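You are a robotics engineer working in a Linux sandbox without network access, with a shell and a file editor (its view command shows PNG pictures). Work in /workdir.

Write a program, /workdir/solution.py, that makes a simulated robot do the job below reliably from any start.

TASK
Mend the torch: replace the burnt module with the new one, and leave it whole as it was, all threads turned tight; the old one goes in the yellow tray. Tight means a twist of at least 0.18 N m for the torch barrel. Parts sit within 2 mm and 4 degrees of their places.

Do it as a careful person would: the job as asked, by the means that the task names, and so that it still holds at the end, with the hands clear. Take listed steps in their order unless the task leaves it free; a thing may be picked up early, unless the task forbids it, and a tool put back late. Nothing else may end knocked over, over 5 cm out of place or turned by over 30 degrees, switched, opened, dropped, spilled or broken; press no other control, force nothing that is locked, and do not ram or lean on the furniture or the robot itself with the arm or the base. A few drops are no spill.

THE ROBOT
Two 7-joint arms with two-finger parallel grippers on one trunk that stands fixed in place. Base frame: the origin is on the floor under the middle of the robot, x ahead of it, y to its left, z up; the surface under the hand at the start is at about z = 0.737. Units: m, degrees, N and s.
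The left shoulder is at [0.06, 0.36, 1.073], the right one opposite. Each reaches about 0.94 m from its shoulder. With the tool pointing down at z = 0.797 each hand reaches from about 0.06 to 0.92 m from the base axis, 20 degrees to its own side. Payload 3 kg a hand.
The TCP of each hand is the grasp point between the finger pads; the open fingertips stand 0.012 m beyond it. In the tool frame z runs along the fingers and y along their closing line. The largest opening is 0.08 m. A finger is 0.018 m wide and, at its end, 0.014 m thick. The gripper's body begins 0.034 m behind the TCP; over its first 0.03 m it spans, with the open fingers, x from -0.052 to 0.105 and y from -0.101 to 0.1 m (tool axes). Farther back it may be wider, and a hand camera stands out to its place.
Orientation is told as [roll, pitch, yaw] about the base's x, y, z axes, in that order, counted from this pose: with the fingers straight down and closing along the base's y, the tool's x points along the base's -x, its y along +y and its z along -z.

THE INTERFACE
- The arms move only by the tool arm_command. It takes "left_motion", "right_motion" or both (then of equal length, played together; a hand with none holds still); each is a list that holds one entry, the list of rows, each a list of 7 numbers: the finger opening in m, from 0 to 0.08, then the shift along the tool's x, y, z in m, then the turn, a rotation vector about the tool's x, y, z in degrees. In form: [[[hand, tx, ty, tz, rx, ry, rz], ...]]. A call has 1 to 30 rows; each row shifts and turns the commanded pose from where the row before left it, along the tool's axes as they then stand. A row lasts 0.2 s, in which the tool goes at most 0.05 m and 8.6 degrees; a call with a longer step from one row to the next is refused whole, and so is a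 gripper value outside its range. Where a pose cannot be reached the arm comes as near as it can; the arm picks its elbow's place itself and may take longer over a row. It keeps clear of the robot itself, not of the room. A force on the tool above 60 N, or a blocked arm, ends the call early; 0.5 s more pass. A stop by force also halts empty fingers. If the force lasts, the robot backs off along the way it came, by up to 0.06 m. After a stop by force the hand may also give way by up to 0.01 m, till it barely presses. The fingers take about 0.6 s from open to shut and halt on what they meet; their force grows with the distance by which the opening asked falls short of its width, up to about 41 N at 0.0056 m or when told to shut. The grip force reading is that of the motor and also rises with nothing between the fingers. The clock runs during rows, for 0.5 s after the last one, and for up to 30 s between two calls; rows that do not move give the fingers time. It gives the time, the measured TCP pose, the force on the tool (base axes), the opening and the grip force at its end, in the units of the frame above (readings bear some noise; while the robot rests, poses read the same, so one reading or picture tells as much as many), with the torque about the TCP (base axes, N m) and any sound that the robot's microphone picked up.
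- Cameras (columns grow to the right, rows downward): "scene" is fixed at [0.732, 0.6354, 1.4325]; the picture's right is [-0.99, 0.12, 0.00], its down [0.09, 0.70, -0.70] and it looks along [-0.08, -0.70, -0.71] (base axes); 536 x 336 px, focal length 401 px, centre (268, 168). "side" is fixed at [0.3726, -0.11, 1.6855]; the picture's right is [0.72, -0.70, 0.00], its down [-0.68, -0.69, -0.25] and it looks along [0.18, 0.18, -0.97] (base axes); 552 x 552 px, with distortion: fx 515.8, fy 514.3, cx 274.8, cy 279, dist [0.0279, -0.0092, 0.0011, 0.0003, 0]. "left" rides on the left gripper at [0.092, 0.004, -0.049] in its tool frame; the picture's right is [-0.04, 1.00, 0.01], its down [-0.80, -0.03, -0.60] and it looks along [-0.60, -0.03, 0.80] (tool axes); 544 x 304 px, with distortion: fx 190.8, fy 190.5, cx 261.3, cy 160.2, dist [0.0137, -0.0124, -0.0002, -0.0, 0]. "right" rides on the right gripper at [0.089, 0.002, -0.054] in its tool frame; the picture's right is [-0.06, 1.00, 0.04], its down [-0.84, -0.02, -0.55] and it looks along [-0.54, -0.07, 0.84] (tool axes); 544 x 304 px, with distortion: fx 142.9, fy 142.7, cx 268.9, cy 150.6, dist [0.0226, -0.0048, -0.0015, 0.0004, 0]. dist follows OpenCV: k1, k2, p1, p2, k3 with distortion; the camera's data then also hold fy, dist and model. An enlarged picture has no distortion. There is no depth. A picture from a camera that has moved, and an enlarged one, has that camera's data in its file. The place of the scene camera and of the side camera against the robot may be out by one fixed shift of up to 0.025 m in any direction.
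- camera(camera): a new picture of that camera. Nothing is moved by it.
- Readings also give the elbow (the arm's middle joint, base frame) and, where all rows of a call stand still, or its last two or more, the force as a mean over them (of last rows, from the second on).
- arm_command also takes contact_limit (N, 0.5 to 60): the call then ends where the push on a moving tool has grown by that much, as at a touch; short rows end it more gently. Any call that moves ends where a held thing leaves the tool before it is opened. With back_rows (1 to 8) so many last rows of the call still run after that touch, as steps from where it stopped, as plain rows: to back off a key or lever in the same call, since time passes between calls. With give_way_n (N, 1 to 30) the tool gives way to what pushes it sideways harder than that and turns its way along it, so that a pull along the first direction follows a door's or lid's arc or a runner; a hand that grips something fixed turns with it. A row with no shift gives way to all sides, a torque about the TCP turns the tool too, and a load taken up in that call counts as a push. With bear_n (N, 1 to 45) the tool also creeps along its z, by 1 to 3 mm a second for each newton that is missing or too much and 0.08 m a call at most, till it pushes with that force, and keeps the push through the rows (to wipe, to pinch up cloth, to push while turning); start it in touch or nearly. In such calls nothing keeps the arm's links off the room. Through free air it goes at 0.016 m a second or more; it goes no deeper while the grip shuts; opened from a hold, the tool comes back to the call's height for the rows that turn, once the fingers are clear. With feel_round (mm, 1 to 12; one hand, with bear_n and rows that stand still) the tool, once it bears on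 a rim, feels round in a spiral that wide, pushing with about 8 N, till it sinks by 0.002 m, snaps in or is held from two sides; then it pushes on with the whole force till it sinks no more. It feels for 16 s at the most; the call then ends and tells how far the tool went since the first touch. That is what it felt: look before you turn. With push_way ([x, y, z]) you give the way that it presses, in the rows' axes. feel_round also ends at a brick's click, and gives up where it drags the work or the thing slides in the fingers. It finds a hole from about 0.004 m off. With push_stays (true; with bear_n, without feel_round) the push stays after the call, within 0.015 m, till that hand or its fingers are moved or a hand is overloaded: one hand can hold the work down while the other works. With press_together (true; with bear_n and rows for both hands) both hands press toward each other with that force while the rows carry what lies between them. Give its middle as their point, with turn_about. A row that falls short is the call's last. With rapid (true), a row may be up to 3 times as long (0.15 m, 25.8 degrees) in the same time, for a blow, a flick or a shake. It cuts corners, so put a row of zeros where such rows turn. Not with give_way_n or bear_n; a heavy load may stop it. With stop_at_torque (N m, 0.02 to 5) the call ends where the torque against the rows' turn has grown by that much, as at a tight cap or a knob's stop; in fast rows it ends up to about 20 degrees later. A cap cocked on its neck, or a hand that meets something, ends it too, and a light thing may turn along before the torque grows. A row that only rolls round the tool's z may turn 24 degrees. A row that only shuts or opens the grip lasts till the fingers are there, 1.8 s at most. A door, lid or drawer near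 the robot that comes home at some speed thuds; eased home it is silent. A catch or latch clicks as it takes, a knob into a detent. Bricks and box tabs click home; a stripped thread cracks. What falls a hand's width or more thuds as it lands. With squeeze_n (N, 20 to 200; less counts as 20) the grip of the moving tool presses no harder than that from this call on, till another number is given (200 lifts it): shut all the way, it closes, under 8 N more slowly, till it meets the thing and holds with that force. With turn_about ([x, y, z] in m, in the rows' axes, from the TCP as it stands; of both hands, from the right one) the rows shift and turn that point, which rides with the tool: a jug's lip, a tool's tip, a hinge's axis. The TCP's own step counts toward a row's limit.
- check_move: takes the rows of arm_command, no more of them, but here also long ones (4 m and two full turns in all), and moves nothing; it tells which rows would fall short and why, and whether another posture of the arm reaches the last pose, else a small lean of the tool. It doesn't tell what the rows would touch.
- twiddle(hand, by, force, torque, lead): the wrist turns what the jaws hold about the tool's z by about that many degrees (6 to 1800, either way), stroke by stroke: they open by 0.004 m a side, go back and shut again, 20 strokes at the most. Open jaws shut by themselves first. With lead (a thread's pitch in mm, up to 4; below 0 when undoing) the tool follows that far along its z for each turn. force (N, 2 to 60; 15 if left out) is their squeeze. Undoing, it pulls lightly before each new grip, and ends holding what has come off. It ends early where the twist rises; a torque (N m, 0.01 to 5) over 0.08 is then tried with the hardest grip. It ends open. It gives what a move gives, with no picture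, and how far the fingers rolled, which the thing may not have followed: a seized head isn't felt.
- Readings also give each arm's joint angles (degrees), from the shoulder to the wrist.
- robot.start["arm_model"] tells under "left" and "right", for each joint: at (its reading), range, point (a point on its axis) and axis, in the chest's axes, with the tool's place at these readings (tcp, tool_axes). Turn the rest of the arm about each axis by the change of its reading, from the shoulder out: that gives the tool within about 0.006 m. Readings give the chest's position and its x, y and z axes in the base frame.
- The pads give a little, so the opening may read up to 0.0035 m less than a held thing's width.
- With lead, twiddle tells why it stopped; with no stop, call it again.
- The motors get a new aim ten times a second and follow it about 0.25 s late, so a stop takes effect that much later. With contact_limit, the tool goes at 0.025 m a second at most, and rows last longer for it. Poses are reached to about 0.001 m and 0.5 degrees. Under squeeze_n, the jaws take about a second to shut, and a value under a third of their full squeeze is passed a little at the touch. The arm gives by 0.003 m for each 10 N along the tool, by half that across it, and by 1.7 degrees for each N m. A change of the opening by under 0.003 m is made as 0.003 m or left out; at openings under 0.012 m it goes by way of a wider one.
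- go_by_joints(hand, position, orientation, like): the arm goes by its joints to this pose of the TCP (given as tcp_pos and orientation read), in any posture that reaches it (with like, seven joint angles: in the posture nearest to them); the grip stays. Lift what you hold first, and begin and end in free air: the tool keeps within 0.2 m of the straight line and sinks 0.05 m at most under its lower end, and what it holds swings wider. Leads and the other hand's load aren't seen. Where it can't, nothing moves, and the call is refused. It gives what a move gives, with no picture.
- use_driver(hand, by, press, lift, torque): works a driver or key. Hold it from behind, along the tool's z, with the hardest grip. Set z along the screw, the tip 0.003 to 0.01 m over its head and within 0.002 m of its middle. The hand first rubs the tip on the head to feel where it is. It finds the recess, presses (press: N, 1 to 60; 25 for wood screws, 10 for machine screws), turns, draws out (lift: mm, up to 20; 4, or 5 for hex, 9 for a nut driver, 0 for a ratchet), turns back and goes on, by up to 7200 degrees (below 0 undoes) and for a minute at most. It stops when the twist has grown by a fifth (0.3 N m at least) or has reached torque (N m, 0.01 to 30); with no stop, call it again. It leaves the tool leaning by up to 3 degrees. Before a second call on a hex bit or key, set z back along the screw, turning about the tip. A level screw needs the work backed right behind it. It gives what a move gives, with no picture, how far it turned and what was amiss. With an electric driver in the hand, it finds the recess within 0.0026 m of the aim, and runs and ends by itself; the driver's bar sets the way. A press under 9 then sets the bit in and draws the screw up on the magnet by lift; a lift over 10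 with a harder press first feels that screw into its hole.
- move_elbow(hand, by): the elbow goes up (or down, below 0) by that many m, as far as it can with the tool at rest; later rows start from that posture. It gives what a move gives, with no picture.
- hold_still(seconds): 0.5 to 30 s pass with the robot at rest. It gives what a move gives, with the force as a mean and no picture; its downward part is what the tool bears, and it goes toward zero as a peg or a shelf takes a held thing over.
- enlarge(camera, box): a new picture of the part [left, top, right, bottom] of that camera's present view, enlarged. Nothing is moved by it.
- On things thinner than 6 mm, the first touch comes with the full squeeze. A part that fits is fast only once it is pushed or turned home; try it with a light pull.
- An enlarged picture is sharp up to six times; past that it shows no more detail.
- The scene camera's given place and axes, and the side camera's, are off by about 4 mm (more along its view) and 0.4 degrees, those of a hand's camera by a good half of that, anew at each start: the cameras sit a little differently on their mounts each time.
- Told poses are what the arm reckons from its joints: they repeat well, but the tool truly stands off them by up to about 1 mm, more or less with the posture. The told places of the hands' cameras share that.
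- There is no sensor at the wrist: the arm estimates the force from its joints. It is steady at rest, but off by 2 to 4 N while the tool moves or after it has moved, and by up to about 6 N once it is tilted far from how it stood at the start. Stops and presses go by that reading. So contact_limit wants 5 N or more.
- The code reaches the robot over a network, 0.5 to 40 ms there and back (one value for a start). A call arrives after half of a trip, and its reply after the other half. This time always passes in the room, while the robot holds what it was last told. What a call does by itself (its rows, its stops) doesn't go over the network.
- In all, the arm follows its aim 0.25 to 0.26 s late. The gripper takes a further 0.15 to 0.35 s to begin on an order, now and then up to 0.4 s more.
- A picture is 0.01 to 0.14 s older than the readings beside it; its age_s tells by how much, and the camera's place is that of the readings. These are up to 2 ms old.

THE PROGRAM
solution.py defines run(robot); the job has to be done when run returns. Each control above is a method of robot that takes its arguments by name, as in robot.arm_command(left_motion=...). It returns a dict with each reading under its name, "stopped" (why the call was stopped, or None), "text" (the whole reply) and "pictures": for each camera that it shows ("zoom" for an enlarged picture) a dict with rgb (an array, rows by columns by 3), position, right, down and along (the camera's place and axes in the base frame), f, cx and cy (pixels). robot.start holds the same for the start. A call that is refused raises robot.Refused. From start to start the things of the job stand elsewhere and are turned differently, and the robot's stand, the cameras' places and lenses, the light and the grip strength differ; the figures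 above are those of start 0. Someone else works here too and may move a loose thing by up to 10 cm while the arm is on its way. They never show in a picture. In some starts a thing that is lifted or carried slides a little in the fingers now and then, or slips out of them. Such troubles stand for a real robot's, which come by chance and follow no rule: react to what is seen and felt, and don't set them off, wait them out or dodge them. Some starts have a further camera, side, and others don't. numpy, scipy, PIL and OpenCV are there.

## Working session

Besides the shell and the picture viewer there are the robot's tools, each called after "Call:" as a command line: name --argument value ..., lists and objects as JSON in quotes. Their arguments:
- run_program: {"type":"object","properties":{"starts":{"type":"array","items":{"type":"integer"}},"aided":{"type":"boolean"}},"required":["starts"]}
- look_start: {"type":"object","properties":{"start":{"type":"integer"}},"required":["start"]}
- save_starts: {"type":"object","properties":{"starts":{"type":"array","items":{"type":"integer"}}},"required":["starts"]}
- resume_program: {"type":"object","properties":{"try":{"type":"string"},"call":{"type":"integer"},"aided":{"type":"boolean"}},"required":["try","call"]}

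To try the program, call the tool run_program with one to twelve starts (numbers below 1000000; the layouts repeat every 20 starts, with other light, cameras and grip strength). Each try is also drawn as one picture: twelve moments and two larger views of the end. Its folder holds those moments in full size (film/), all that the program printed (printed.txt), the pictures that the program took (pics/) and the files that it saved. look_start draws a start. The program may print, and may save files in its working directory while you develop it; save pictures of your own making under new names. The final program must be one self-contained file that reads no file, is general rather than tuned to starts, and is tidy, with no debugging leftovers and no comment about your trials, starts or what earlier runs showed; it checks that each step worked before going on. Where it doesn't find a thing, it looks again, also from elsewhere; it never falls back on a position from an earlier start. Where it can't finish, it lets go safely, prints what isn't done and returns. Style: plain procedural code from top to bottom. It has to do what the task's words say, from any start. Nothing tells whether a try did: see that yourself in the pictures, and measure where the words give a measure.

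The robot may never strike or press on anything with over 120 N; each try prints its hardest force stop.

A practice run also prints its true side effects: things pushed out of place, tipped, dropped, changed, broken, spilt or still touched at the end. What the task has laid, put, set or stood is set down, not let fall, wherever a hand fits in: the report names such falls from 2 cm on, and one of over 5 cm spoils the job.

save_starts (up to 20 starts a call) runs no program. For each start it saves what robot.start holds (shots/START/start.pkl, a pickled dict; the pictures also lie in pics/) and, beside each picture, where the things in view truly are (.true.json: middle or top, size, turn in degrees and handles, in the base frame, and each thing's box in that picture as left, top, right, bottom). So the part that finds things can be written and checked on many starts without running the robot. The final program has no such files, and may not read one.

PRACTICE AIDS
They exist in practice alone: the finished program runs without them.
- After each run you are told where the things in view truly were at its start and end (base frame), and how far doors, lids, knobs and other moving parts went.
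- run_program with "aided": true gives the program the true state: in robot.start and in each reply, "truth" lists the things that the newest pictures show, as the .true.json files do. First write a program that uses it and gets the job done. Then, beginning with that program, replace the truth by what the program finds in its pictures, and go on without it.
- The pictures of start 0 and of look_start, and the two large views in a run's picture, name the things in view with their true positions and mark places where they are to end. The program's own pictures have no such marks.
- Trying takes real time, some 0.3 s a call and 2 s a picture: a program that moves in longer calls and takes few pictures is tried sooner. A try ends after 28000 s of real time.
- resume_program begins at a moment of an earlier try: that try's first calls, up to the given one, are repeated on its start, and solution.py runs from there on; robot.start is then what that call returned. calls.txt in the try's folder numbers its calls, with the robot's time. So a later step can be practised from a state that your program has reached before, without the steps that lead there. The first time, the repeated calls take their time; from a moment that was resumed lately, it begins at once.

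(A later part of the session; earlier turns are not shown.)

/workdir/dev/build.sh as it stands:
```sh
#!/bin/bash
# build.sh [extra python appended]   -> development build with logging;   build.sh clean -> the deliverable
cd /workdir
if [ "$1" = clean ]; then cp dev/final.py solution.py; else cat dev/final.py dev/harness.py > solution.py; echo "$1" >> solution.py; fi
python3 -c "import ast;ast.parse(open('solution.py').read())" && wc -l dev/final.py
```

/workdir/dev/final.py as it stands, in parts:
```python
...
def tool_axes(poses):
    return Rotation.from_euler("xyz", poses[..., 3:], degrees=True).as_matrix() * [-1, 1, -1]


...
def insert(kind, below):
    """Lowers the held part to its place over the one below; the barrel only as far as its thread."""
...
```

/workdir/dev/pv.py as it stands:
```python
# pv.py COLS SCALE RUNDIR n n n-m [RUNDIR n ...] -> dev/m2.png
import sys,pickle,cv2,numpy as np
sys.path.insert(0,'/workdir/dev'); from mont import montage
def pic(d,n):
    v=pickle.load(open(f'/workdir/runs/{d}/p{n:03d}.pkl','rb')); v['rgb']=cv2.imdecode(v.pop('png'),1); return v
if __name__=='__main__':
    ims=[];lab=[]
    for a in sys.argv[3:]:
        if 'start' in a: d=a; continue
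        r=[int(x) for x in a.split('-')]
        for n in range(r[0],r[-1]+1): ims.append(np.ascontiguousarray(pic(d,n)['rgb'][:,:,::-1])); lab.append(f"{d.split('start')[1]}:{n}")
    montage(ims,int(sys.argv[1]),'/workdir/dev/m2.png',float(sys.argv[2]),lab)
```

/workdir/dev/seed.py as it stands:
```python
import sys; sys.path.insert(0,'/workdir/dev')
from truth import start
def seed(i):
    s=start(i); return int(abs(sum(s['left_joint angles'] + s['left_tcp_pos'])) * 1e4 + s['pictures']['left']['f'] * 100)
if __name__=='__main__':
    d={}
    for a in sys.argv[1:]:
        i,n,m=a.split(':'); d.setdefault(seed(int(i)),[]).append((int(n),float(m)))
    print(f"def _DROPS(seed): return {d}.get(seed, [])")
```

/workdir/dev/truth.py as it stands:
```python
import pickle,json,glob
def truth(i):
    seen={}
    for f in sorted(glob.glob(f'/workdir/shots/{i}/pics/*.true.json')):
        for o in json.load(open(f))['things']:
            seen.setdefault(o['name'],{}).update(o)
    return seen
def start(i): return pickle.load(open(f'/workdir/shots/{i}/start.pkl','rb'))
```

Call:
run_program --starts '[19,13,25,26,32,34,36,37,38]' --aided true

```text
start 19: the program ran to its end; ended at 1246 s after 907 calls; force stops 0; side effects: none; picture: runs/026_start19/film.png
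truly, at the start (base frame, m): new module middle [0.563, 0.101, 0.761], turned -128.0 degrees; torch reflector middle [0.505, 0.113, 0.825], turned -95.0 degrees; torch lens middle [0.505, 0.113, 0.842], turned -95.0 degrees; torch barrel middle [0.505, 0.113, 0.823], turned -40.0 degrees; yellow tray top [0.364, 0.063, 0.751], turned -97.0 degrees; wire middle [0.464, 0.514, 0.832], turned to -0.0 degrees (shut 0.0, open 80.0); wire middle [0.466, 0.54, 0.832], turned to -0.0 degrees (shut 0.0, open 80.0); wire middle [0.468, 0.566, 0.832], turned to -0.0 degrees (shut 0.0, open 80.0); wire middle [0.47, 0.592, 0.832], turned to -0.0 degrees (shut 0.0, open 80.0); wire middle [0.468, 0.566, 0.81], turned to 0.0 degrees (shut 0.0, open 80.0); tumbler middle [0.586, 0.504, 0.793], turned 122.0 degrees; thick yellow wire middle [0.462, 0.514, 0.775], turned -95.0 degrees; red lock peg middle [0.46, 0.488, 0.767], turned -95.0 degrees; wire middle [0.47, 0.592, 0.81], turned to 0.0 degrees (shut 0.0, open 80.0); wire middle [0.472, 0.618, 0.832], turned to -0.0 degrees (shut 0.0, open 80.0); thick grey wire middle [0.464, 0.54, 0.775], turned -95.0 degrees
truly, at the end (base frame, m): new module middle [0.563, 0.092, 0.761], turned -134.0 degrees; torch reflector middle [0.444, 0.254, 0.761], turned -114.0 degrees; torch lens middle [0.444, 0.254, 0.778], turned -114.0 degrees; torch barrel middle [0.421, -0.036, 0.777], turned -11.0 degrees; burnt module middle [0.364, 0.06, 0.765], turned -95.0 degrees; yellow tray top [0.365, 0.063, 0.751], turned -97.0 degrees; leaflet middle [0.745, 0.119, 0.879], turned -88.0 degrees; torch case middle [0.505, 0.114, 0.776], turned -95.0 degrees; flat brown box left side middle [0.323, -0.556, 0.748], turned to 0.0 degrees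 (shut 90.0, open 0.0); flat brown box middle [0.441, -0.565, 0.748], turned -5.0 degrees; flat brown box left back ear middle [0.331, -0.454, 0.748], turned to 0.0 degrees (shut 90.0, open 0.0); flat brown box left front ear middle [0.315, -0.661, 0.748], turned to -0.0 degrees (shut 90.0, open 0.0); yellow tray middle [0.365, 0.063, 0.759], turned -97.0 degrees; flat brown box front wall middle [0.433, -0.668, 0.748], turned to -0.0 degrees (shut 90.0, open 0.0); flat brown box back wall middle [0.449, -0.462, 0.748], turned to -0.0 degrees (shut 90.0, open 0.0); flat brown box wall top middle [0.431, -0.693, 0.748], turned to -0.0 degrees (shut 90.0, open 0.0)
truly, parts that move: wire turns from 0 (shut) to 80 (open) degrees: -0 at the start, -0 to -0 on the way, -0 at the end; wire turns from 0 (shut) to 80 (open) degrees: -0 at the start, -0 to -0 on the way, -0 at the end; wire turns from 0 (shut) to 80 (open) degrees: -0 at the start, -0 to -0 on the way, -0 at the end; wire turns from 0 (shut) to 80 (open) degrees: -0 at the start, -0 to -0 on the way, -0 at the end; wire turns from 0 (shut) to 80 (open) degrees: 0 at the start, 0 to 0 on the way, 0 at the end; wire turns from 0 (shut) to 80 (open) degrees: 0 at the start, 0 to 0 on the way, 0 at the end; wire turns from 0 (shut) to 80 (open) degrees: -0 at the start, -0 to -0 on the way, -0 at the end; flat brown box left side turns from 90 (shut) to 0 (open) degrees: 0 at the start, 0 to 0 on the way, 0 at the end
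Trouble: stopped in row 5 (left hand): the held thing left the tool; the comman
Trouble: the barrel was not found
Trouble: the fingers did not get round the new module
Trouble: the fingers did not get round the new module
Trouble: the fingers did not get round the new module
Trouble: the fingers did not get round the new module
Trouble: the fingers did not get round the new module
Trouble: the fingers did not get round the new module
Trouble: the fingers did not get round the new module
Trouble: the fingers did not get round the new module
Not done: the torch is not mended.

start 13: the program ran to its end; ended at 1518 s after 1065 calls; force stops 0; side effects: hl lens on the floor; picture: runs/026_start13/film.png
truly, at the start (base frame, m): new module middle [0.316, -0.109, 0.762], turned 145.0 degrees; torch reflector middle [0.44, 0.043, 0.831], turned -95.0 degrees; torch lens middle [0.44, 0.043, 0.849], turned -95.0 degrees; torch barrel middle [0.44, 0.043, 0.827], turned -95.0 degrees; burnt module middle [0.44, 0.043, 0.811], turned -95.0 degrees; yellow tray top [0.442, -0.125, 0.751], turned 131.0 degrees; yellow tray middle [0.442, -0.125, 0.759], turned 131.0 degrees; leaflet middle [0.697, 0.001, 0.88], turned -100.0 degrees; red lock peg middle [0.399, 0.411, 0.769], turned -95.0 degrees; torch case middle [0.44, 0.043, 0.779], turned -95.0 degrees; flat brown box lid flap middle [0.396, -0.342, 0.749], turned to 0.0 degrees (shut 90.0, open 0.0); flat brown box right lid wing middle [0.495, -0.442, 0.749], turned to 0.0 degrees (shut 90.0, open 0.0); flat brown box lid middle [0.387, -0.435, 0.749], turned to 0.0 degrees (shut 90.0, open 0.0)
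truly, at the end (base frame, m): new module middle [0.316, -0.109, 0.762], turned 145.0 degrees; torch reflector middle [0.854, 0.493, 0.769], turned -136.0 degrees; torch lens middle [0.841, 1.24, 0.017], turned -81.0 degrees; torch barrel middle [0.32, 0.043, 0.78], turned -47.0 degrees; burnt module middle [0.441, 0.042, 0.811], turned -95.0 degrees; yellow tray top [0.442, -0.125, 0.751], turned 131.0 degrees; torch case middle [0.441, 0.043, 0.779], turned -95.0 degrees; leaflet middle [0.697, 0.001, 0.88], turned -100.0 degrees; flat brown box back wall middle [0.378, -0.533, 0.749], turned to -0.0 degrees (shut 90.0, open 0.0); yellow tray middle [0.442, -0.125, 0.759], turned 131.0 degrees; flat brown box middle [0.369, -0.635, 0.749], turned -5.0 degrees; flat brown box left back ear middle [0.261, -0.523, 0.749], turned to 0.0 degrees (shut 90.0, open 0.0); flat brown box left side middle [0.251, -0.625, 0.749], turned to 0.0 degrees (shut 90.0, open 0.0); flat brown box lid middle [0.387, -0.435, 0.749], turned to 0.0 degrees (shut 90.0, open 0.0); flat brown box right back ear middle [0.496, -0.544, 0.749], turned to 0.0 degrees (shut 90.0, open 0.0); flat brown box right side middle [0.487, -0.646, 0.749], turned to 0.0 degrees (shut 90.0, open 0.0)
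truly, parts that move: flat brown box lid flap turns from 90 (shut) to 0 (open) degrees: 0 at the start, 0 to 0 on the way, 0 at the end; flat brown box right lid wing turns from 90 (shut) to 0 (open) degrees: 0 at the start, 0 to 0 on the way, 0 at the end; flat brown box lid turns from 90 (shut) to 0 (open) degrees: 0 at the start, 0 to 0 on the way, 0 at the end; flat brown box back wall turns from 90 (shut) to 0 (open) degrees: -0 at the start, -0 to -0 on the way, -0 at the end; flat brown box right back ear turns from 90 (shut) to 0 (open) degrees: 0 at the start, 0 to 0 on the way, 0 at the end; flat brown box right side turns from 90 (shut) to 0 (open) degrees: 0 at the start, 0 to 0 on the way, 0 at the end; flat brown box left lid wing turns from 90 (shut) to 0 (open) degrees: 0 at the start, 0 to 0 on the way, 0 at the end; flat brown box front wall turns from 90 (shut) to 0 (open) degrees: -0 at the start, -0 to -0 on the way, -0 at the end
Trouble: staged: the held thing left the tool
Trouble: the lens was not found
Trouble: the lens was not found
Trouble: the lens was not found
Trouble: the lens was not found
Trouble: the lens was not found
Trouble: the lens was not found
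Trouble: the lens was not found
Trouble: the lens was not found
Trouble: the lens was not found
Not done: the torch is not mended.

start 25: the program ran to its end; ended at 187 s after 147 calls; force stops 0; side effects: the hand isn't clear of hl barrel; picture: runs/026_start25/film.png
truly, at the start (base frame, m): new module middle [0.388, 0.141, 0.76], turned -121.0 degrees; torch reflector middle [0.493, 0.187, 0.824], turned -86.0 degrees; torch lens middle [0.493, 0.187, 0.84], turned -86.0 degrees; torch barrel middle [0.493, 0.187, 0.819], turned -86.0 degrees; yellow tray top [0.492, -0.012, 0.75], turned -113.0 degrees; yellow tray middle [0.492, -0.012, 0.757], turned -113.0 degrees; tumbler middle [0.416, 0.406, 0.792], turned -42.0 degrees; wire middle [0.387, 0.63, 0.841], turned to 0.0 degrees (shut 0.0, open 80.0); red lock peg middle [0.396, 0.543, 0.768], turned -86.0 degrees; wire middle [0.386, 0.659, 0.841], turned to 0.0 degrees (shut 0.0, open 80.0); thick yellow wire middle [0.393, 0.572, 0.778], turned -86.0 degrees; torch case middle [0.493, 0.187, 0.775], turned -86.0 degrees; thick grey wire middle [0.391, 0.601, 0.778], turned -86.0 degrees; wire middle [0.384, 0.688, 0.841], turned to 0.0 degrees (shut 0.0, open 80.0); flat brown box lid flap middle [0.507, -0.2, 0.748], turned to 0.0 degrees (shut 90.0, open 0.0); thick orange wire middle [0.389, 0.63, 0.778], turned -86.0 degrees
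truly, at the end (base frame, m): new module middle [0.388, 0.141, 0.76], turned -121.0 degrees; torch reflector middle [0.494, 0.187, 0.824], turned -86.0 degrees; torch lens middle [0.494, 0.187, 0.84], turned -86.0 degrees; torch barrel middle [0.378, 0.27, 0.777], turned -6.0 degrees; burnt module middle [0.494, 0.187, 0.805], turned -86.0 degrees; yellow tray top [0.492, -0.012, 0.75], turned -113.0 degrees; torch case middle [0.494, 0.187, 0.775], turned -86.0 degrees; tumbler middle [0.416, 0.406, 0.792], turned -42.0 degrees; red lock peg middle [0.396, 0.543, 0.768], turned -86.0 degrees; yellow tray middle [0.492, -0.012, 0.757], turned -113.0 degrees; thick yellow wire middle [0.393, 0.572, 0.778], turned -86.0 degrees; thick grey wire middle [0.391, 0.601, 0.778], turned -86.0 degrees; leaflet middle [0.722, 0.184, 0.879], turned -77.0 degrees; thick orange wire middle [0.389, 0.63, 0.778], turned -86.0 degrees; wire middle [0.387, 0.63, 0.841], turned to 0.0 degrees (shut 0.0, open 80.0); flat brown box left front ear middle [0.415, -0.607, 0.748], turned to -0.0 degrees (shut 90.0, open 0.0)
truly, parts that move: wire turns from 0 (shut) to 80 (open) degrees: 0 at the start, 0 to 0 on the way, 0 at the end; wire turns from 0 (shut) to 80 (open) degrees: 0 at the start, 0 to 0 on the way, 0 at the end; wire turns from 0 (shut) to 80 (open) degrees: 0 at the start, 0 to 0 on the way, 0 at the end; flat brown box lid flap turns from 90 (shut) to 0 (open) degrees: 0 at the start, 0 to 0 on the way, 0 at the end; flat brown box left front ear turns from 90 (shut) to 0 (open) degrees: -0 at the start, -0 to -0 on the way, -0 at the end; flat brown box left side turns from 90 (shut) to 0 (open) degrees: 0 at the start, 0 to 0 on the way, 0 at the end; flat brown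 box left back ear turns from 90 (shut) to 0 (open) degrees: 0 at the start, 0 to 0 on the way, 0 at the end; flat brown box front wall turns from 90 (shut) to 0 (open) degrees: -0 at the start, -0 to -0 on the way, -0 at the end
Trouble: the arm fell short of its goal
^^^^^^^^^^
  File "solution.py", line 1063, in g
    t = _tm.process_time(); r = f(*a, **k); m = after(r, *a, **k)
                                ~^^^^^^^^^
  File "solution.py", line 430, in move
    raise RuntimeError("the arm fell short of its goal")
RuntimeError: the arm fell short of its goal

start 26: the program ran to its end; ended at 564 s after 363 calls; force stops 0; side effects: none; picture: runs/026_start26/film.png
truly, at the start (base frame, m): new module middle [0.47, -0.047, 0.744], turned 2.0 degrees; torch reflector middle [0.519, 0.051, 0.803], turned -84.0 degrees; torch lens middle [0.519, 0.051, 0.819], turned -84.0 degrees; torch barrel middle [0.519, 0.051, 0.799], turned -84.0 degrees; burnt module middle [0.519, 0.051, 0.785], turned -84.0 degrees; yellow tray top [0.402, -0.124, 0.734], turned 11.0 degrees; tumbler middle [0.594, -0.246, 0.776], turned -55.0 degrees; torch case middle [0.519, 0.051, 0.758], turned -84.0 degrees; flat brown box lid flap middle [0.548, -0.335, 0.732], turned to 0.0 degrees (shut 90.0, open 0.0); wire middle [0.408, 0.439, 0.813], turned to -0.0 degrees (shut 0.0, open 80.0); leaflet middle [0.744, 0.026, 0.863], turned -72.0 degrees; wire middle [0.407, 0.439, 0.791], turned to 0.0 degrees (shut 0.0, open 80.0); yellow tray middle [0.402, -0.124, 0.741], turned 11.0 degrees; wire middle [0.405, 0.464, 0.813], turned to -0.0 degrees (shut 0.0, open 80.0); red lock peg middle [0.408, 0.414, 0.75], turned -84.0 degrees; wire middle [0.405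, 0.464, 0.791], turned to 0.0 degrees (shut 0.0, open 80.0)
truly, at the end (base frame, m): new module middle [0.52, 0.051, 0.785], turned 63.0 degrees; torch reflector middle [0.52, 0.05, 0.803], turned -9.0 degrees; torch lens middle [0.521, 0.05, 0.819], turned -10.0 degrees; torch barrel middle [0.52, 0.051, 0.799], turned 20.0 degrees; burnt module middle [0.406, -0.124, 0.747], turned -142.0 degrees; yellow tray top [0.402, -0.124, 0.734], turned 11.0 degrees; torch case middle [0.52, 0.051, 0.758], turned -84.0 degrees; leaflet middle [0.744, 0.026, 0.863], turned -72.0 degrees; yellow tray middle [0.402, -0.124, 0.741], turned 11.0 degrees; flat brown box left back ear middle [0.45, -0.538, 0.732], turned to 0.0 degrees (shut 90.0, open 0.0); flat brown box left side middle [0.46, -0.64, 0.732], turned to 0.0 degrees (shut 90.0, open 0.0); flat brown box left lid wing middle [0.449, -0.436, 0.732], turned to 0.0 degrees (shut 90.0, open 0.0); tumbler middle [0.594, -0.246, 0.776], turned -55.0 degrees; flat brown box back wall middle [0.567, -0.526, 0.732], turned to -0.0 degrees (shut 90.0, open 0.0); flat brown box left front ear middle [0.47, -0.745, 0.732], turned to -0.0 degrees (shut 90.0, open 0.0); flat brown box middle [0.577, -0.628, 0.732], turned 6.0 degrees
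truly, parts that move: flat brown box lid flap turns from 90 (shut) to 0 (open) degrees: 0 at the start, 0 to 0 on the way, 0 at the end; wire turns from 0 (shut) to 80 (open) degrees: -0 at the start, -0 to -0 on the way, -0 at the end; wire turns from 0 (shut) to 80 (open) degrees: 0 at the start, 0 to 0 on the way, 0 at the end; wire turns from 0 (shut) to 80 (open) degrees: -0 at the start, -0 to -0 on the way, -0 at the end; wire turns from 0 (shut) to 80 (open) degrees: 0 at the start, 0 to 0 on the way, 0 at the end; wire turns from 0 (shut) to 80 (open) degrees: -0 at the start, -0 to -0 on the way, -0 at the end; flat brown box left back ear turns from 90 (shut) to 0 (open) degrees: 0 at the start, 0 to 0 on the way, 0 at the end; flat brown box left side turns from 90 (shut) to 0 (open) degrees: 0 at the start, 0 to 0 on the way, 0 at the end
Trouble: staged: the held thing left the tool
The torch is mended and the burnt module is in the tray.

start 32: the program ran to its end; ended at 2217 s after 1675 calls; force stops 0; side effects: none; picture: runs/026_start32/film.png
truly, at the start (base frame, m): new module middle [0.288, 0.059, 0.745], turned 120.0 degrees; torch reflector middle [0.445, 0.007, 0.805], turned -90.0 degrees; torch lens middle [0.445, 0.007, 0.821], turned -90.0 degrees; torch barrel middle [0.445, 0.007, 0.801], turned -90.0 degrees; yellow tray top [0.492, -0.102, 0.736], turned -175.0 degrees; leaflet middle [0.675, -0.016, 0.865], turned -93.0 degrees; wire middle [0.371, 0.401, 0.822], turned to -0.0 degrees (shut 0.0, open 80.0); torch case middle [0.445, 0.007, 0.76], turned -90.0 degrees; wire middle [0.37, 0.401, 0.799], turned to -0.0 degrees (shut 0.0, open 80.0); wire middle [0.371, 0.428, 0.822], turned to -0.0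 degrees (shut 0.0, open 80.0); yellow tray middle [0.492, -0.102, 0.744], turned -175.0 degrees; wire middle [0.37, 0.428, 0.799], turned to -0.0 degrees (shut 0.0, open 80.0); flat brown box lid flap middle [0.436, -0.38, 0.734], turned to 0.0 degrees (shut 90.0, open 0.0); red lock peg middle [0.369, 0.373, 0.753], turned -90.0 degrees; wire middle [0.371, 0.456, 0.822], turned to -0.0 degrees (shut 0.0, open 80.0); thick yellow wire middle [0.369, 0.401, 0.762], turned -90.0 degrees
truly, at the end (base frame, m): new module middle [0.445, 0.006, 0.787], turned 85.0 degrees; torch reflector middle [0.451, 0.197, 0.751], turned -11.0 degrees; torch lens middle [0.305, 0.145, 0.741], turned -150.0 degrees; torch barrel middle [0.315, -0.141, 0.761], turned -42.0 degrees; burnt module middle [0.495, -0.104, 0.75], turned -174.0 degrees; yellow tray top [0.492, -0.102, 0.736], turned -175.0 degrees; wire middle [0.371, 0.401, 0.822], turned to -0.0 degrees (shut 0.0, open 80.0); wire middle [0.371, 0.428, 0.822], turned to -0.0 degrees (shut 0.0, open 80.0); wire middle [0.37, 0.401, 0.799], turned to -0.0 degrees (shut 0.0, open 80.0); wire middle [0.37, 0.428, 0.799], turned to -0.0 degrees (shut 0.0, open 80.0); wire middle [0.371, 0.456, 0.822], turned to -0.0 degrees (shut 0.0, open 80.0); red lock peg middle [0.369, 0.373, 0.753], turned -90.0 degrees; thick yellow wire middle [0.369, 0.401, 0.762], turned -90.0 degrees; torch case middle [0.445, 0.007, 0.76], turned -90.0 degrees; wire middle [0.37, 0.456, 0.799], turned to -0.0 degrees (shut 0.0, open 80.0); wire middle [0.371, 0.483, 0.822], turned to -0.0 degrees (shut 0.0, open 80.0)
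truly, parts that move: wire turns from 0 (shut) to 80 (open) degrees: -0 at the start, -0 to -0 on the way, -0 at the end; wire turns from 0 (shut) to 80 (open) degrees: -0 at the start, -0 to -0 on the way, -0 at the end; wire turns from 0 (shut) to 80 (open) degrees: -0 at the start, -0 to -0 on the way, -0 at the end; wire turns from 0 (shut) to 80 (open) degrees: -0 at the start, -0 to -0 on the way, -0 at the end; flat brown box lid flap turns from 90 (shut) to 0 (open) degrees: 0 at the start, 0 to 0 on the way, 0 at the end; wire turns from 0 (shut) to 80 (open) degrees: -0 at the start, -0 to -0 on the way, -0 at the end; flat brown box back wall turns from 90 (shut) to 0 (open) degrees: -0 at the start, -0 to -0 on the way, -0 at the end; wire turns from 0 (shut) to 80 (open) degrees: -0 at the start, -0 to -0 on the way, -0 at the end
Trouble: staged: the held thing left the tool
Trouble: the fingers did not get round the reflector
Trouble: the fingers did not get round the reflector
Trouble: the reflector did not stay where it was put
Trouble: something lies on the place that was free
Trouble: stopped in row 1 (left hand): the held thing left the tool; the comman
Trouble: the reflector could not be stood up
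Trouble: the reflector could not be stood up
Trouble: the reflector could not be stood up
Trouble: the reflector could not be stood up
Not done: the torch is not mended.

start 34: the program ran to its end; ended at 1223 s after 891 calls; force stops 0; side effects: none; picture: runs/026_start34/film.png
truly, at the start (base frame, m): new module middle [0.552, -0.092, 0.746], turned -45.0 degrees; torch reflector middle [0.534, 0.092, 0.807], turned -88.0 degrees; torch lens middle [0.534, 0.092, 0.823], turned -88.0 degrees; torch barrel middle [0.534, 0.092, 0.803], turned -88.0 degrees; burnt module middle [0.534, 0.092, 0.789], turned -88.0 degrees; yellow tray top [0.48, -0.084, 0.737], turned 83.0 degrees; flat brown box lid flap middle [0.541, -0.294, 0.735], turned to 0.0 degrees (shut 90.0, open 0.0); yellow tray middle [0.48, -0.084, 0.744], turned 83.0 degrees; green tea tin middle [0.556, 0.253, 0.788], turned -172.0 degrees; flat brown box lid middle [0.545, -0.388, 0.735], turned to 0.0 degrees (shut 90.0, open 0.0); flat brown box left lid wing middle [0.436, -0.39, 0.735], turned to 0.0 degrees (shut 90.0, open 0.0); flat brown box right lid wing middle [0.653, -0.38, 0.735], turned to 0.0 degrees (shut 90.0, open 0.0); torch case middle [0.534, 0.092, 0.761], turned -88.0 degrees; wire middle [0.445, 0.48, 0.828], turned to -0.0 degrees (shut 0.0, open 80.0); leaflet middle [0.794, -0.009, 0.866], turned -83.0 degrees; wire middle [0.444, 0.509, 0.828], turned to -0.0 degrees (shut 0.0, open 80.0)
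truly, at the end (base frame, m): new module middle [0.538, 0.089, 0.793], turned 69.0 degrees; torch reflector middle [0.414, 0.252, 0.746], turned -67.0 degrees; torch lens middle [0.413, 0.252, 0.762], turned -67.0 degrees; torch barrel middle [0.418, 0.088, 0.762], turned -45.0 degrees; burnt module middle [0.48, -0.083, 0.75], turned -143.0 degrees; yellow tray top [0.48, -0.084, 0.737], turned 83.0 degrees; torch case middle [0.534, 0.093, 0.761], turned -88.0 degrees; green tea tin middle [0.556, 0.253, 0.788], turned -172.0 degrees; leaflet middle [0.794, -0.009, 0.866], turned -83.0 degrees; yellow tray middle [0.48, -0.084, 0.744], turned 83.0 degrees; flat brown box left side middle [0.436, -0.594, 0.735], turned to 0.0 degrees (shut 90.0, open 0.0); flat brown box left back ear middle [0.431, -0.492, 0.735], turned to 0.0 degrees (shut 90.0, open 0.0); flat brown box left front ear middle [0.44, -0.699, 0.735], turned to -0.0 degrees (shut 90.0, open 0.0); flat brown box left lid wing middle [0.436, -0.39, 0.735], turned to 0.0 degrees (shut 90.0, open 0.0); flat brown box middle [0.554, -0.589, 0.735], turned 2.0 degrees; flat brown box back wall middle [0.549, -0.486, 0.735], turned to -0.0 degrees (shut 90.0, open 0.0)
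truly, parts that move: flat brown box lid flap turns from 90 (shut) to 0 (open) degrees: 0 at the start, 0 to 0 on the way, 0 at the end; flat brown box lid turns from 90 (shut) to 0 (open) degrees: 0 at the start, 0 to 0 on the way, 0 at the end; flat brown box left lid wing turns from 90 (shut) to 0 (open) degrees: 0 at the start, 0 to 0 on the way, 0 at the end; flat brown box right lid wing turns from 90 (shut) to 0 (open) degrees: 0 at the start, 0 to 0 on the way, 0 at the end; wire turns from 0 (shut) to 80 (open) degrees: -0 at the start, -0 to -0 on the way, -0 at the end; wire turns from 0 (shut) to 80 (open) degrees: -0 at the start, -0 to -0 on the way, -0 at the end; flat brown box left side turns from 90 (shut) to 0 (open) degrees: 0 at the start, 0 to 0 on the way, 0 at the end; flat brown box left back ear turns from 90 (shut) to 0 (open) degrees: 0 at the start, 0 to 0 on the way, 0 at the end
Trouble: the barrel met nothing to stand on
Trouble: the optics has slipped
Trouble: the fingers did not shut on the new module
Trouble: the new module does not go into its place
Trouble: the new module has slipped
Trouble: staged: the held thing left the tool
Trouble: the new module does not sit right
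Trouble: the new module is not where it was
Trouble: the new module is not where it was
Trouble: the fingers did not shut on the new module
Not done: the torch is not mended.

start 36: the program ran to its end; ended at 629 s after 412 calls; force stops 0; side effects: none; picture: runs/026_start36/film.png
truly, at the start (base frame, m): new module middle [0.344, -0.067, 0.757], turned 161.0 degrees; torch reflector middle [0.442, 0.077, 0.817], turned -89.0 degrees; torch lens middle [0.442, 0.077, 0.833], turned -89.0 degrees; torch barrel middle [0.442, 0.077, 0.813], turned -89.0 degrees; burnt module middle [0.442, 0.077, 0.799], turned -89.0 degrees; yellow tray top [0.482, -0.023, 0.748], turned 179.0 degrees; tea jar middle [0.505, 0.285, 0.795], turned -177.0 degrees; leaflet middle [0.688, -0.004, 0.877], turned -96.0 degrees; red lock peg middle [0.361, 0.446, 0.764], turned -89.0 degrees; thick yellow wire middle [0.361, 0.472, 0.772], turned -89.0 degrees; yellow tray middle [0.482, -0.023, 0.755], turned 179.0 degrees; thick grey wire middle [0.361, 0.498, 0.772], turned -89.0 degrees; flat brown box lid flap middle [0.438, -0.31, 0.746], turned to 0.0 degrees (shut 90.0, open 0.0); thick orange wire middle [0.36, 0.524, 0.772], turned -89.0 degrees; thick black wire middle [0.36, 0.55, 0.772], turned -89.0 degrees; tumbler middle [0.72, -0.338, 0.79], turned -158.0 degrees
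truly, at the end (base frame, m): new module middle [0.442, 0.077, 0.799], turned 169.0 degrees; torch reflector middle [0.442, 0.078, 0.817], turned -91.0 degrees; torch lens middle [0.442, 0.078, 0.833], turned -91.0 degrees; torch barrel middle [0.442, 0.077, 0.813], turned 114.0 degrees; burnt module middle [0.486, -0.026, 0.761], turned 34.0 degrees; yellow tray top [0.483, -0.024, 0.748], turned 179.0 degrees; torch case middle [0.442, 0.077, 0.772], turned -88.0 degrees; yellow tray middle [0.483, -0.024, 0.755], turned 179.0 degrees; leaflet middle [0.688, -0.004, 0.877], turned -96.0 degrees; tea jar middle [0.505, 0.285, 0.795], turned -177.0 degrees; flat brown box left side middle [0.325, -0.607, 0.746], turned to 0.0 degrees (shut 90.0, open 0.0); flat brown box left back ear middle [0.324, -0.504, 0.746], turned to 0.0 degrees (shut 90.0, open 0.0); flat brown box middle [0.443, -0.605, 0.746], turned 1.0 degrees; flat brown box back wall middle [0.441, -0.501, 0.746], turned to -0.0 degrees (shut 90.0, open 0.0); flat brown box left front ear middle [0.327, -0.712, 0.746], turned to -0.0 degrees (shut 90.0, open 0.0); flat brown box left lid wing middle [0.331, -0.402, 0.746], turned to 0.0 degrees (shut 90.0, open 0.0)
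truly, parts that move: flat brown box lid flap turns from 90 (shut) to 0 (open) degrees: 0 at the start, 0 to 0 on the way, 0 at the end; flat brown box left side turns from 90 (shut) to 0 (open) degrees: 0 at the start, 0 to 0 on the way, 0 at the end; flat brown box left back ear turns from 90 (shut) to 0 (open) degrees: 0 at the start, 0 to 0 on the way, 0 at the end; flat brown box back wall turns from 90 (shut) to 0 (open) degrees: -0 at the start, -0 to -0 on the way, -0 at the end; flat brown box left front ear turns from 90 (shut) to 0 (open) degrees: -0 at the start, -0 to -0 on the way, -0 at the end; flat brown box left lid wing turns from 90 (shut) to 0 (open) degrees: 0 at the start, 0 to 0 on the way, 0 at the end; flat brown box front wall turns from 90 (shut) to 0 (open) degrees: -0 at the start, -0 to -0 on the way, -0 at the end; wire turns from 0 (shut) to 80 (open) degrees: -0 at the start, -0 to -0 on the way, -0 at the end
Trouble: staged: the held thing left the tool
The torch is mended and the burnt module is in the tray.

start 37: the program ran to its end; ended at 787 s after 535 calls; force stops 0; side effects: none; picture: runs/026_start37/film.png
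truly, at the start (base frame, m): new module middle [0.464, 0.151, 0.748], turned -140.0 degrees; torch reflector middle [0.448, 0.061, 0.813], turned -83.0 degrees; torch lens middle [0.448, 0.061, 0.831], turned -83.0 degrees; torch barrel middle [0.448, 0.061, 0.809], turned -83.0 degrees; yellow tray top [0.418, -0.147, 0.738], turned 146.0 degrees; tea jar middle [0.628, -0.246, 0.785], turned -93.0 degrees; green vacuum flask middle [0.464, 0.455, 0.849], turned -142.0 degrees; yellow tray middle [0.418, -0.147, 0.744], turned 146.0 degrees; flat brown box lid flap middle [0.482, -0.325, 0.735], turned to 0.0 degrees (shut 90.0, open 0.0); flat brown box right lid wing middle [0.601, -0.402, 0.735], turned to 0.0 degrees (shut 90.0, open 0.0); flat brown box lid middle [0.493, -0.418, 0.735], turned to 0.0 degrees (shut 90.0, open 0.0); torch case middle [0.448, 0.061, 0.764], turned -83.0 degrees; leaflet middle [0.687, 0.122, 0.867], turned -75.0 degrees; flat brown box left lid wing middle [0.385, -0.427, 0.735], turned to 0.0 degrees (shut 90.0, open 0.0); flat brown box right back ear middle [0.622, -0.502, 0.735], turned to 0.0 degrees (shut 90.0, open 0.0); flat brown box back wall middle [0.504, -0.515, 0.735], turned to -0.0 degrees (shut 90.0, open 0.0)
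truly, at the end (base frame, m): new module middle [0.448, 0.061, 0.794], turned -31.0 degrees; torch reflector middle [0.448, 0.061, 0.813], turned 20.0 degrees; torch lens middle [0.449, 0.061, 0.831], turned 28.0 degrees; torch barrel middle [0.448, 0.061, 0.809], turned 41.0 degrees; burnt module middle [0.421, -0.144, 0.752], turned -159.0 degrees; yellow tray top [0.418, -0.147, 0.738], turned 146.0 degrees; torch case middle [0.448, 0.061, 0.764], turned -83.0 degrees; leaflet middle [0.687, 0.122, 0.867], turned -75.0 degrees; flat brown box left back ear middle [0.387, -0.529, 0.735], turned to 0.0 degrees (shut 90.0, open 0.0); flat brown box left side middle [0.399, -0.631, 0.735], turned to 0.0 degrees (shut 90.0, open 0.0); yellow tray middle [0.418, -0.147, 0.744], turned 146.0 degrees; flat brown box left lid wing middle [0.385, -0.427, 0.735], turned to 0.0 degrees (shut 90.0, open 0.0); flat brown box back wall middle [0.504, -0.515, 0.735], turned to -0.0 degrees (shut 90.0, open 0.0); flat brown box middle [0.516, -0.618, 0.735], turned 7.0 degrees; flat brown box left front ear middle [0.411, -0.736, 0.735], turned to -0.0 degrees (shut 90.0, open 0.0); flat brown box lid middle [0.493, -0.418, 0.735], turned to 0.0 degrees (shut 90.0, open 0.0)
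truly, parts that move: flat brown box lid flap turns from 90 (shut) to 0 (open) degrees: 0 at the start, 0 to 0 on the way, 0 at the end; flat brown box right lid wing turns from 90 (shut) to 0 (open) degrees: 0 at the start, 0 to 0 on the way, 0 at the end; flat brown box lid turns from 90 (shut) to 0 (open) degrees: 0 at the start, 0 to 0 on the way, 0 at the end; flat brown box left lid wing turns from 90 (shut) to 0 (open) degrees: 0 at the start, 0 to 0 on the way, 0 at the end; flat brown box right back ear turns from 90 (shut) to 0 (open) degrees: 0 at the start, 0 to 0 on the way, 0 at the end; flat brown box back wall turns from 90 (shut) to 0 (open) degrees: -0 at the start, -0 to -0 on the way, -0 at the end; flat brown box left back ear turns from 90 (shut) to 0 (open) degrees: 0 at the start, 0 to 0 on the way, 0 at the end; flat brown box left side turns from 90 (shut) to 0 (open) degrees: 0 at the start, 0 to 0 on the way, 0 at the end
Trouble: staged: the held thing left the tool
Trouble: the fingers did not get round the barrel
Trouble: the fingers did not get round the barrel
Trouble: the fingers did not get round the barrel
The torch is mended and the burnt module is in the tray.

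start 38: the program ran to its end; ended at 401 s after 322 calls; force stops 0; side effects: hl barrel on the floor; picture: runs/026_start38/film.png
truly, at the start (base frame, m): new module middle [0.36, 0.011, 0.746], turned -154.0 degrees; torch reflector middle [0.474, 0.114, 0.813], turned -96.0 degrees; torch lens middle [0.474, 0.114, 0.83], turned -96.0 degrees; torch barrel middle [0.474, 0.114, 0.809], turned 69.0 degrees; yellow tray top [0.462, -0.034, 0.736], turned -69.0 degrees; wire middle [0.44, 0.568, 0.817], turned to 0.0 degrees (shut 0.0, open 80.0); red lock peg middle [0.435, 0.49, 0.752], turned -96.0 degrees; leaflet middle [0.688, 0.08, 0.865], turned -99.0 degrees; wire middle [0.443, 0.594, 0.817], turned to 0.0 degrees (shut 0.0, open 80.0); wire middle [0.445, 0.62, 0.817], turned to 0.0 degrees (shut 0.0, open 80.0); yellow tray middle [0.462, -0.034, 0.743], turned -69.0 degrees; torch case middle [0.474, 0.114, 0.762], turned -96.0 degrees; thick black wire middle [0.444, 0.593, 0.76], turned -96.0 degrees; flat brown box lid flap middle [0.427, -0.27, 0.733], turned to 0.0 degrees (shut 90.0, open 0.0)
truly, at the end (base frame, m): new module middle [0.474, 0.115, 0.793], turned 149.0 degrees; torch reflector middle [0.474, 0.116, 0.813], turned -97.0 degrees; torch lens middle [0.474, 0.116, 0.83], turned -99.0 degrees; torch barrel middle [-2.202, -0.318, 0.021], turned 19.0 degrees; burnt module middle [0.461, -0.035, 0.75], turned -37.0 degrees; yellow tray top [0.462, -0.034, 0.736], turned -69.0 degrees; torch case middle [0.474, 0.115, 0.762], turned -95.0 degrees; yellow tray middle [0.462, -0.034, 0.743], turned -69.0 degrees; leaflet middle [0.688, 0.08, 0.865], turned -99.0 degrees; flat brown box lid flap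 middle [0.427, -0.27, 0.733], turned to 0.0 degrees (shut 90.0, open 0.0); flat brown box middle [0.398, -0.563, 0.733], turned -6.0 degrees; flat brown box left side middle [0.281, -0.552, 0.733], turned to 0.0 degrees (shut 90.0, open 0.0); flat brown box back wall middle [0.408, -0.46, 0.733], turned to -0.0 degrees (shut 90.0, open 0.0); flat brown box front wall middle [0.388, -0.666, 0.733], turned to -0.0 degrees (shut 90.0, open 0.0); flat brown box left back ear middle [0.291, -0.45, 0.733], turned to 0.0 degrees (shut 90.0, open 0.0); flat brown box left front ear middle [0.271, -0.657, 0.733], turned to -0.0 degrees (shut 90.0, open 0.0)
truly, parts that move: wire turns from 0 (shut) to 80 (open) degrees: 0 at the start, 0 to 0 on the way, 0 at the end; wire turns from 0 (shut) to 80 (open) degrees: 0 at the start, 0 to 0 on the way, 0 at the end; wire turns from 0 (shut) to 80 (open) degrees: 0 at the start, 0 to 0 on the way, 0 at the end; flat brown box lid flap turns from 90 (shut) to 0 (open) degrees: 0 at the start, 0 to 0 on the way, 0 at the end; flat brown box back wall turns from 90 (shut) to 0 (open) degrees: -0 at the start, -0 to -0 on the way, -0 at the end; flat brown box right side turns from 90 (shut) to 0 (open) degrees: 0 at the start, 0 to 0 on the way, 0 at the end; flat brown box right back ear turns from 90 (shut) to 0 (open) degrees: 0 at the start, 0 to 0 on the way, 0 at the end; flat brown box lid turns from 90 (shut) to 0 (open) degrees: 0 at the start, 0 to 0 on the way, 0 at the end
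Trouble: staged: the held thing left the tool
Trouble: the arm fell short of its goal
^^^^^^^^^^
  File "solution.py", line 1063, in g
    t = _tm.process_time(); r = f(*a, **k); m = after(r, *a, **k)
                                ~^^^^^^^^^
  File "solution.py", line 430, in move
    raise RuntimeError("the arm fell short of its goal")
RuntimeError: the arm fell short of its goal
```

```bash
cd /workdir
for i in 25 38; do grep -v "^ *File\|^    \|^Trace" runs/026_start$i/log.txt | tail -11 | head -8 | cut -c1-200; grep "line .* in" runs/026_start$i/log.txt | awk '{print $NF}' | tr '\n' ' '; echo; done; grep -B6 -A3 "STAGED" runs/026_start13/log.txt | cut -c1-170
```

```text
 139  175.6 p032 check_hold in hand [-0.4 0.1 22.9] lean -14.9 
 143  183.0 p032 lower high -4.5 F [1.3, 1.7, -2.2] 
 145  184.8 p032 PRINT Trouble: the arm fell short of its goal
 147  186.6 p032 Traceback (most recent call last):
RuntimeError: the arm fell short of its goal

During handling of the above exception, another exception occurred:

run mend set_aside leave release g move run run let_go release g move 
 319  395.6 p085 measure v3 a1 barrel sup 0.16 at [463.5 57.3 41.6] tilt 0.8 | err [2665.5 375.3 753.3] true tilt 90 
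 319  395.6 p085 measure v3 a120 barrel sup 0.19 at [458.2 79.3 32.0] tilt 138.3 | err [2660.2 397.3 743.7] true tilt 90 
 320  398.1 p085 PRINT Trouble: the arm fell short of its goal
 322  401.3 p085 Traceback (most recent call last):
RuntimeError: the arm fell short of its goal

During handling of the above exception, another exception occurred:

run g look_round locate examine travel g move run run let_go release g move 
 144  187.8 p036 measure v1 a1 optics sup 0.90 at [439.4 42.4 84.2] tilt 0.3 home [-0.7 0.4 0.4] | err [-0.6 -0.6 -0.3] true tilt 0 
 146  190.2 p037 measure v1 a1 optics sup 0.89 at [439.9 42.4 84.0] tilt 0.2 home [-0.1 0.4 0.3] | err [-0.1 -0.6 -0.4] true tilt 0 
 150  194.3 p037 shut_on optics dw -0.4 
 152  196.1 p038 measure v1 a7 HELD optics sup 0.80 at [439.5 43.1 105.0] tilt 0.8 home [-0.6 1.1 21.2] | err [-0.5 0.1 -0.5] true tilt 0 
 152  196.1 p038 check_hold in hand [0.5 -0.0 1.8] lean 0.4 
 154  196.1 p038 best_pose optics [401.0 202.0 17.0] [0.0 0.0 -20.0] unreach 0 
 156  198.6 p038 STAGED DROP optics [0.4222, 0.1129, 0.8334]
 156  198.6 p038 PRINT Trouble: staged: the held thing left the tool
 157  201.3 p038 SOUND heard thud, thud
 187  226.0 p047 find_tray {'centre': array([ 0.44 , -0.125]), 'yaw': 42, 'support': np.float64(0.8810280676979259)} true [[0.442, -0.125, 0.759], 131.0] 
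```

```bash
cd /workdir; grep -v "roll_to\|sweep" runs/026_start34/log.txt | cut -c1-165 | head -30
```

```text
  17   14.1 p005 measure v1 a1 barrel sup 0.78 at [541.7 88.6 44.5] tilt 0.6 | err [7.7 -3.4 -21.5] true tilt 0 
  20   16.8 p006 measure v1 a1 barrel sup 0.84 at [543.4 99.7 45.7] tilt 0.4 | err [9.4 7.7 -20.3] true tilt 0 
  23   20.8 p007 measure v1 a1 barrel sup 0.84 at [532.9 92.0 62.2] tilt 0.2 | err [-1.1 -0.0 -3.8] true tilt 0 
  26   23.4 p008 measure v1 a1 barrel sup 0.85 at [532.5 92.2 63.0] tilt 0.5 | err [-1.5 0.2 -3.0] true tilt 0 
  29   26.2 p009 measure v1 a1 barrel sup 0.83 at [532.9 92.9 63.0] tilt 0.3 | err [-1.1 0.9 -3.0] true tilt 0 
  32   28.9 p010 measure v1 a1 barrel sup 0.81 at [533.1 92.1 63.3] tilt 0.5 | err [-0.9 0.1 -2.7] true tilt 0 
  35   31.6 p011 measure v1 a1 barrel sup 0.82 at [533.2 92.0 64.0] tilt 0.3 | err [-0.8 0.0 -2.0] true tilt 0 
  35   31.6 p011 gauge_torch scale 0.941 table 0.7310 true [0.733, 0.76] seat [532.7 92.1 774.2] mount [2.7 0.2 -1.3 3.9 -2.3 0.4] 
  63   53.0 p020 find_tray {'centre': array([ 0.48 , -0.085]), 'yaw': -6, 'support': np.float64(0.9225637449883677)} true [[0.48, -0.084, 0.744], 83.0] 
  69   63.6 p023 measure v3 a1 barrel sup 0.81 at [533.0 91.7 69.9] tilt 0.2 home [0.3 -0.3 -0.2] | err [-1.0 -0.3 -2.0] true tilt 0 
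  75   74.0 p026 measure v3 a1 new module sup 0.72 at [550.0 -92.3 14.3] tilt 0.1 | err [-2.0 -0.3 -0.6] true tilt 0 
  75   74.0 p026 look_round ['barrel', 'optics', 'new module', 'burnt module'] 
  78   78.5 p027 measure v1 a1 barrel sup 0.81 at [532.9 92.0 69.7] tilt 0.3 home [0.2 -0.1 -0.4] | err [-1.1 -0.0 -2.2] true tilt 0 
  80   80.7 p028 measure v1 a1 barrel sup 0.54 at [533.1 92.3 69.6] tilt 0.3 home [0.4 0.3 -0.5] | err [-0.9 0.3 -2.3] true tilt 0 
 131  169.9 p030 case_follows False 
 132  169.9 p031 measure v1 a7 HELD barrel sup 0.32 at [529.6 91.4 71.7] tilt 20.4 home [-3.1 -0.6 1.6] | err [-4.4 -0.6 -13.3] true tilt 0 
 132  169.9 p031 check_hold in hand [3.1 0.3 23.7] lean -20.4 
 134  169.9 p031 best_pose barrel [408.0 94.0 53.0] [0.0 -20.0 -20.0] unreach 0 
 136  175.4 p031 move carry top 174 end 90 
 137  175.4 p032 measure v1 a7 HELD barrel sup 0.34 at [421.9 87.7 63.5] tilt 4.3 | err [9.9 -3.3 -17.4] true tilt 19 
 137  175.4 p032 check_hold in hand [-5.6 0.2 31.0] lean -22.8 
 141  183.1 p032 PRINT Trouble: the barrel met nothing to stand on
 144  183.8 p032 best_pose barrel [398.0 97.0 58.0] [0.0 -20.0 -20.0] unreach 0 
 177  219.8 p041 find_tray {'centre': array([ 0.48 , -0.085]), 'yaw': -6, 'support': np.float64(0.9218929876185988)} true [[0.48, -0.084, 0.744], 83.0] 
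 183  232.7 p044 measure v3 a1 new module sup 0.81 at [550.2 -92.2 13.8] tilt 0.3 | err [-1.8 -0.2 -1.1] true tilt 0 
 191  246.0 p047 measure v3 a1 barrel sup 0.69 at [416.3 88.1 29.9] tilt 0.2 | err [-1.7 0.1 -1.0] true tilt 0 
 197  256.2 p050 measure v3 a1 optics sup 0.87 at [533.9 91.9 74.0] tilt 0.4 home [1.3 -0.2 -0.3] | err [-1.1 -0.1 -2.0] true tilt 0 
 197  256.2 p050 look_round ['new module', 'barrel', 'optics', 'burnt module'] (3s)
 199  256.2 p050 best_pose optics [534.0 92.0 76.0] [0.0 0.0 -40.0] unreach 0 
 201  260.2 p051 measure v1 a1 optics sup 0.90 at [533.9 92.1 74.0] tilt 0.5 home [1.2 0.1 -0.3] | err [-1.1 0.1 -2.0] true tilt 0 
```

```bash
cd /workdir; python3 dev/pv.py 2 0.8 026_start34 28 31 026_start25 31 020_start27 53; grep -h "HELD barrel" runs/02[056]_*/log.txt | awk '{print $10}' | sort | tr '\n' ' '
```

```text
0.32 0.34 0.36 0.36 0.39 0.45 0.46 0.71 0.73 0.73 0.74 0.75 0.75 0.75 0.76 0.76 0.76 0.77 0.77 0.77 0.77 0.77 0.77 0.77 0.77 0.78 0.78 0.78 0.79 0.79 0.79 0.80 0.80 0.82 0.82 0.84 0.85 0.85 0.85 0.85 0.86 0.86 0.87 0.87 0.87 0.87 0.87 0.88 0.88 0.88 0.88 0.88 0.88 0.89 0.89 0.89 0.89 0.89 0.89 0.89 0.89 0.89 0.89 0.89 0.90 0.90 0.90 0.91 0.91 0.91 0.91 0.91 0.91 0.91 0.91 0.92 0.92 0.92 0.92 0.92 0.92 0.93 0.93 0.93 0.93 0.94 
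```

View /workdir/dev/m2.png

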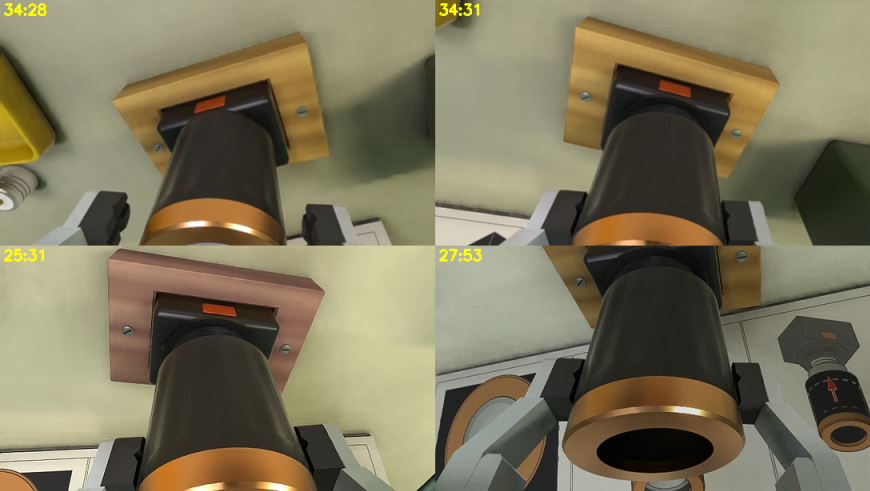

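```bash
cd /workdir; cat > solution.py <<'E'
def run(robot):
    print(' | '.join(l for l in robot.start['text'].split('\n') if not l.startswith(('right','chest'))and len(l)<400))
E
python3 - <<'E'
import sys; sys.path.insert(0,'dev')
from truth import start
import numpy as np, final as F
o=[]
for i in range(40):
    s=start(i); c=s['pictures']['left']; A=F.tool_axes(np.array([0,0,0,*s['left_orientation']])); al=c['along']@A; p=(c['position']-s['left_tcp_pos'])@A
    t=np.degrees(np.arctan2(-al[0],al[2])); H=c['rgb'].shape[0]
    o.append((i,round(c['f']),round(t-np.degrees(np.arctan(c['cy']/c['f']))),round(t+np.degrees(np.arctan((H-c['cy'])/c['f']))),round(np.degrees(np.arctan2(p[0],-p[2])))))
print(sorted(o,key=lambda x:x[3]-x[4])[:10], sorted(o,key=lambda x:x[1])[:2]); print([ (j['range']) for j in start(0)['arm_model']['left']['joints']] if 'joints' in start(0)['arm_model']['left'] else start(0)['arm_model']['left'].keys())
E
```

```text
[(34, 258, -1, 60, 60), (25, 220, -5, 64, 60), (18, 195, -8, 68, 62), (38, 190, -10, 68, 61), (9, 206, -2, 71, 61), (0, 191, -3, 74, 62), (4, 201, -3, 71, 59), (32, 166, -12, 73, 60), (35, 195, -3, 73, 60), (2, 183, -4, 75, 61)] [(11, 139, -15, 81, 61), (22, 149, -8, 83, 59)]
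dict_keys(['at', 'range', 'point', 'axis', 'slides', 'tcp', 'tool_axes'])
```

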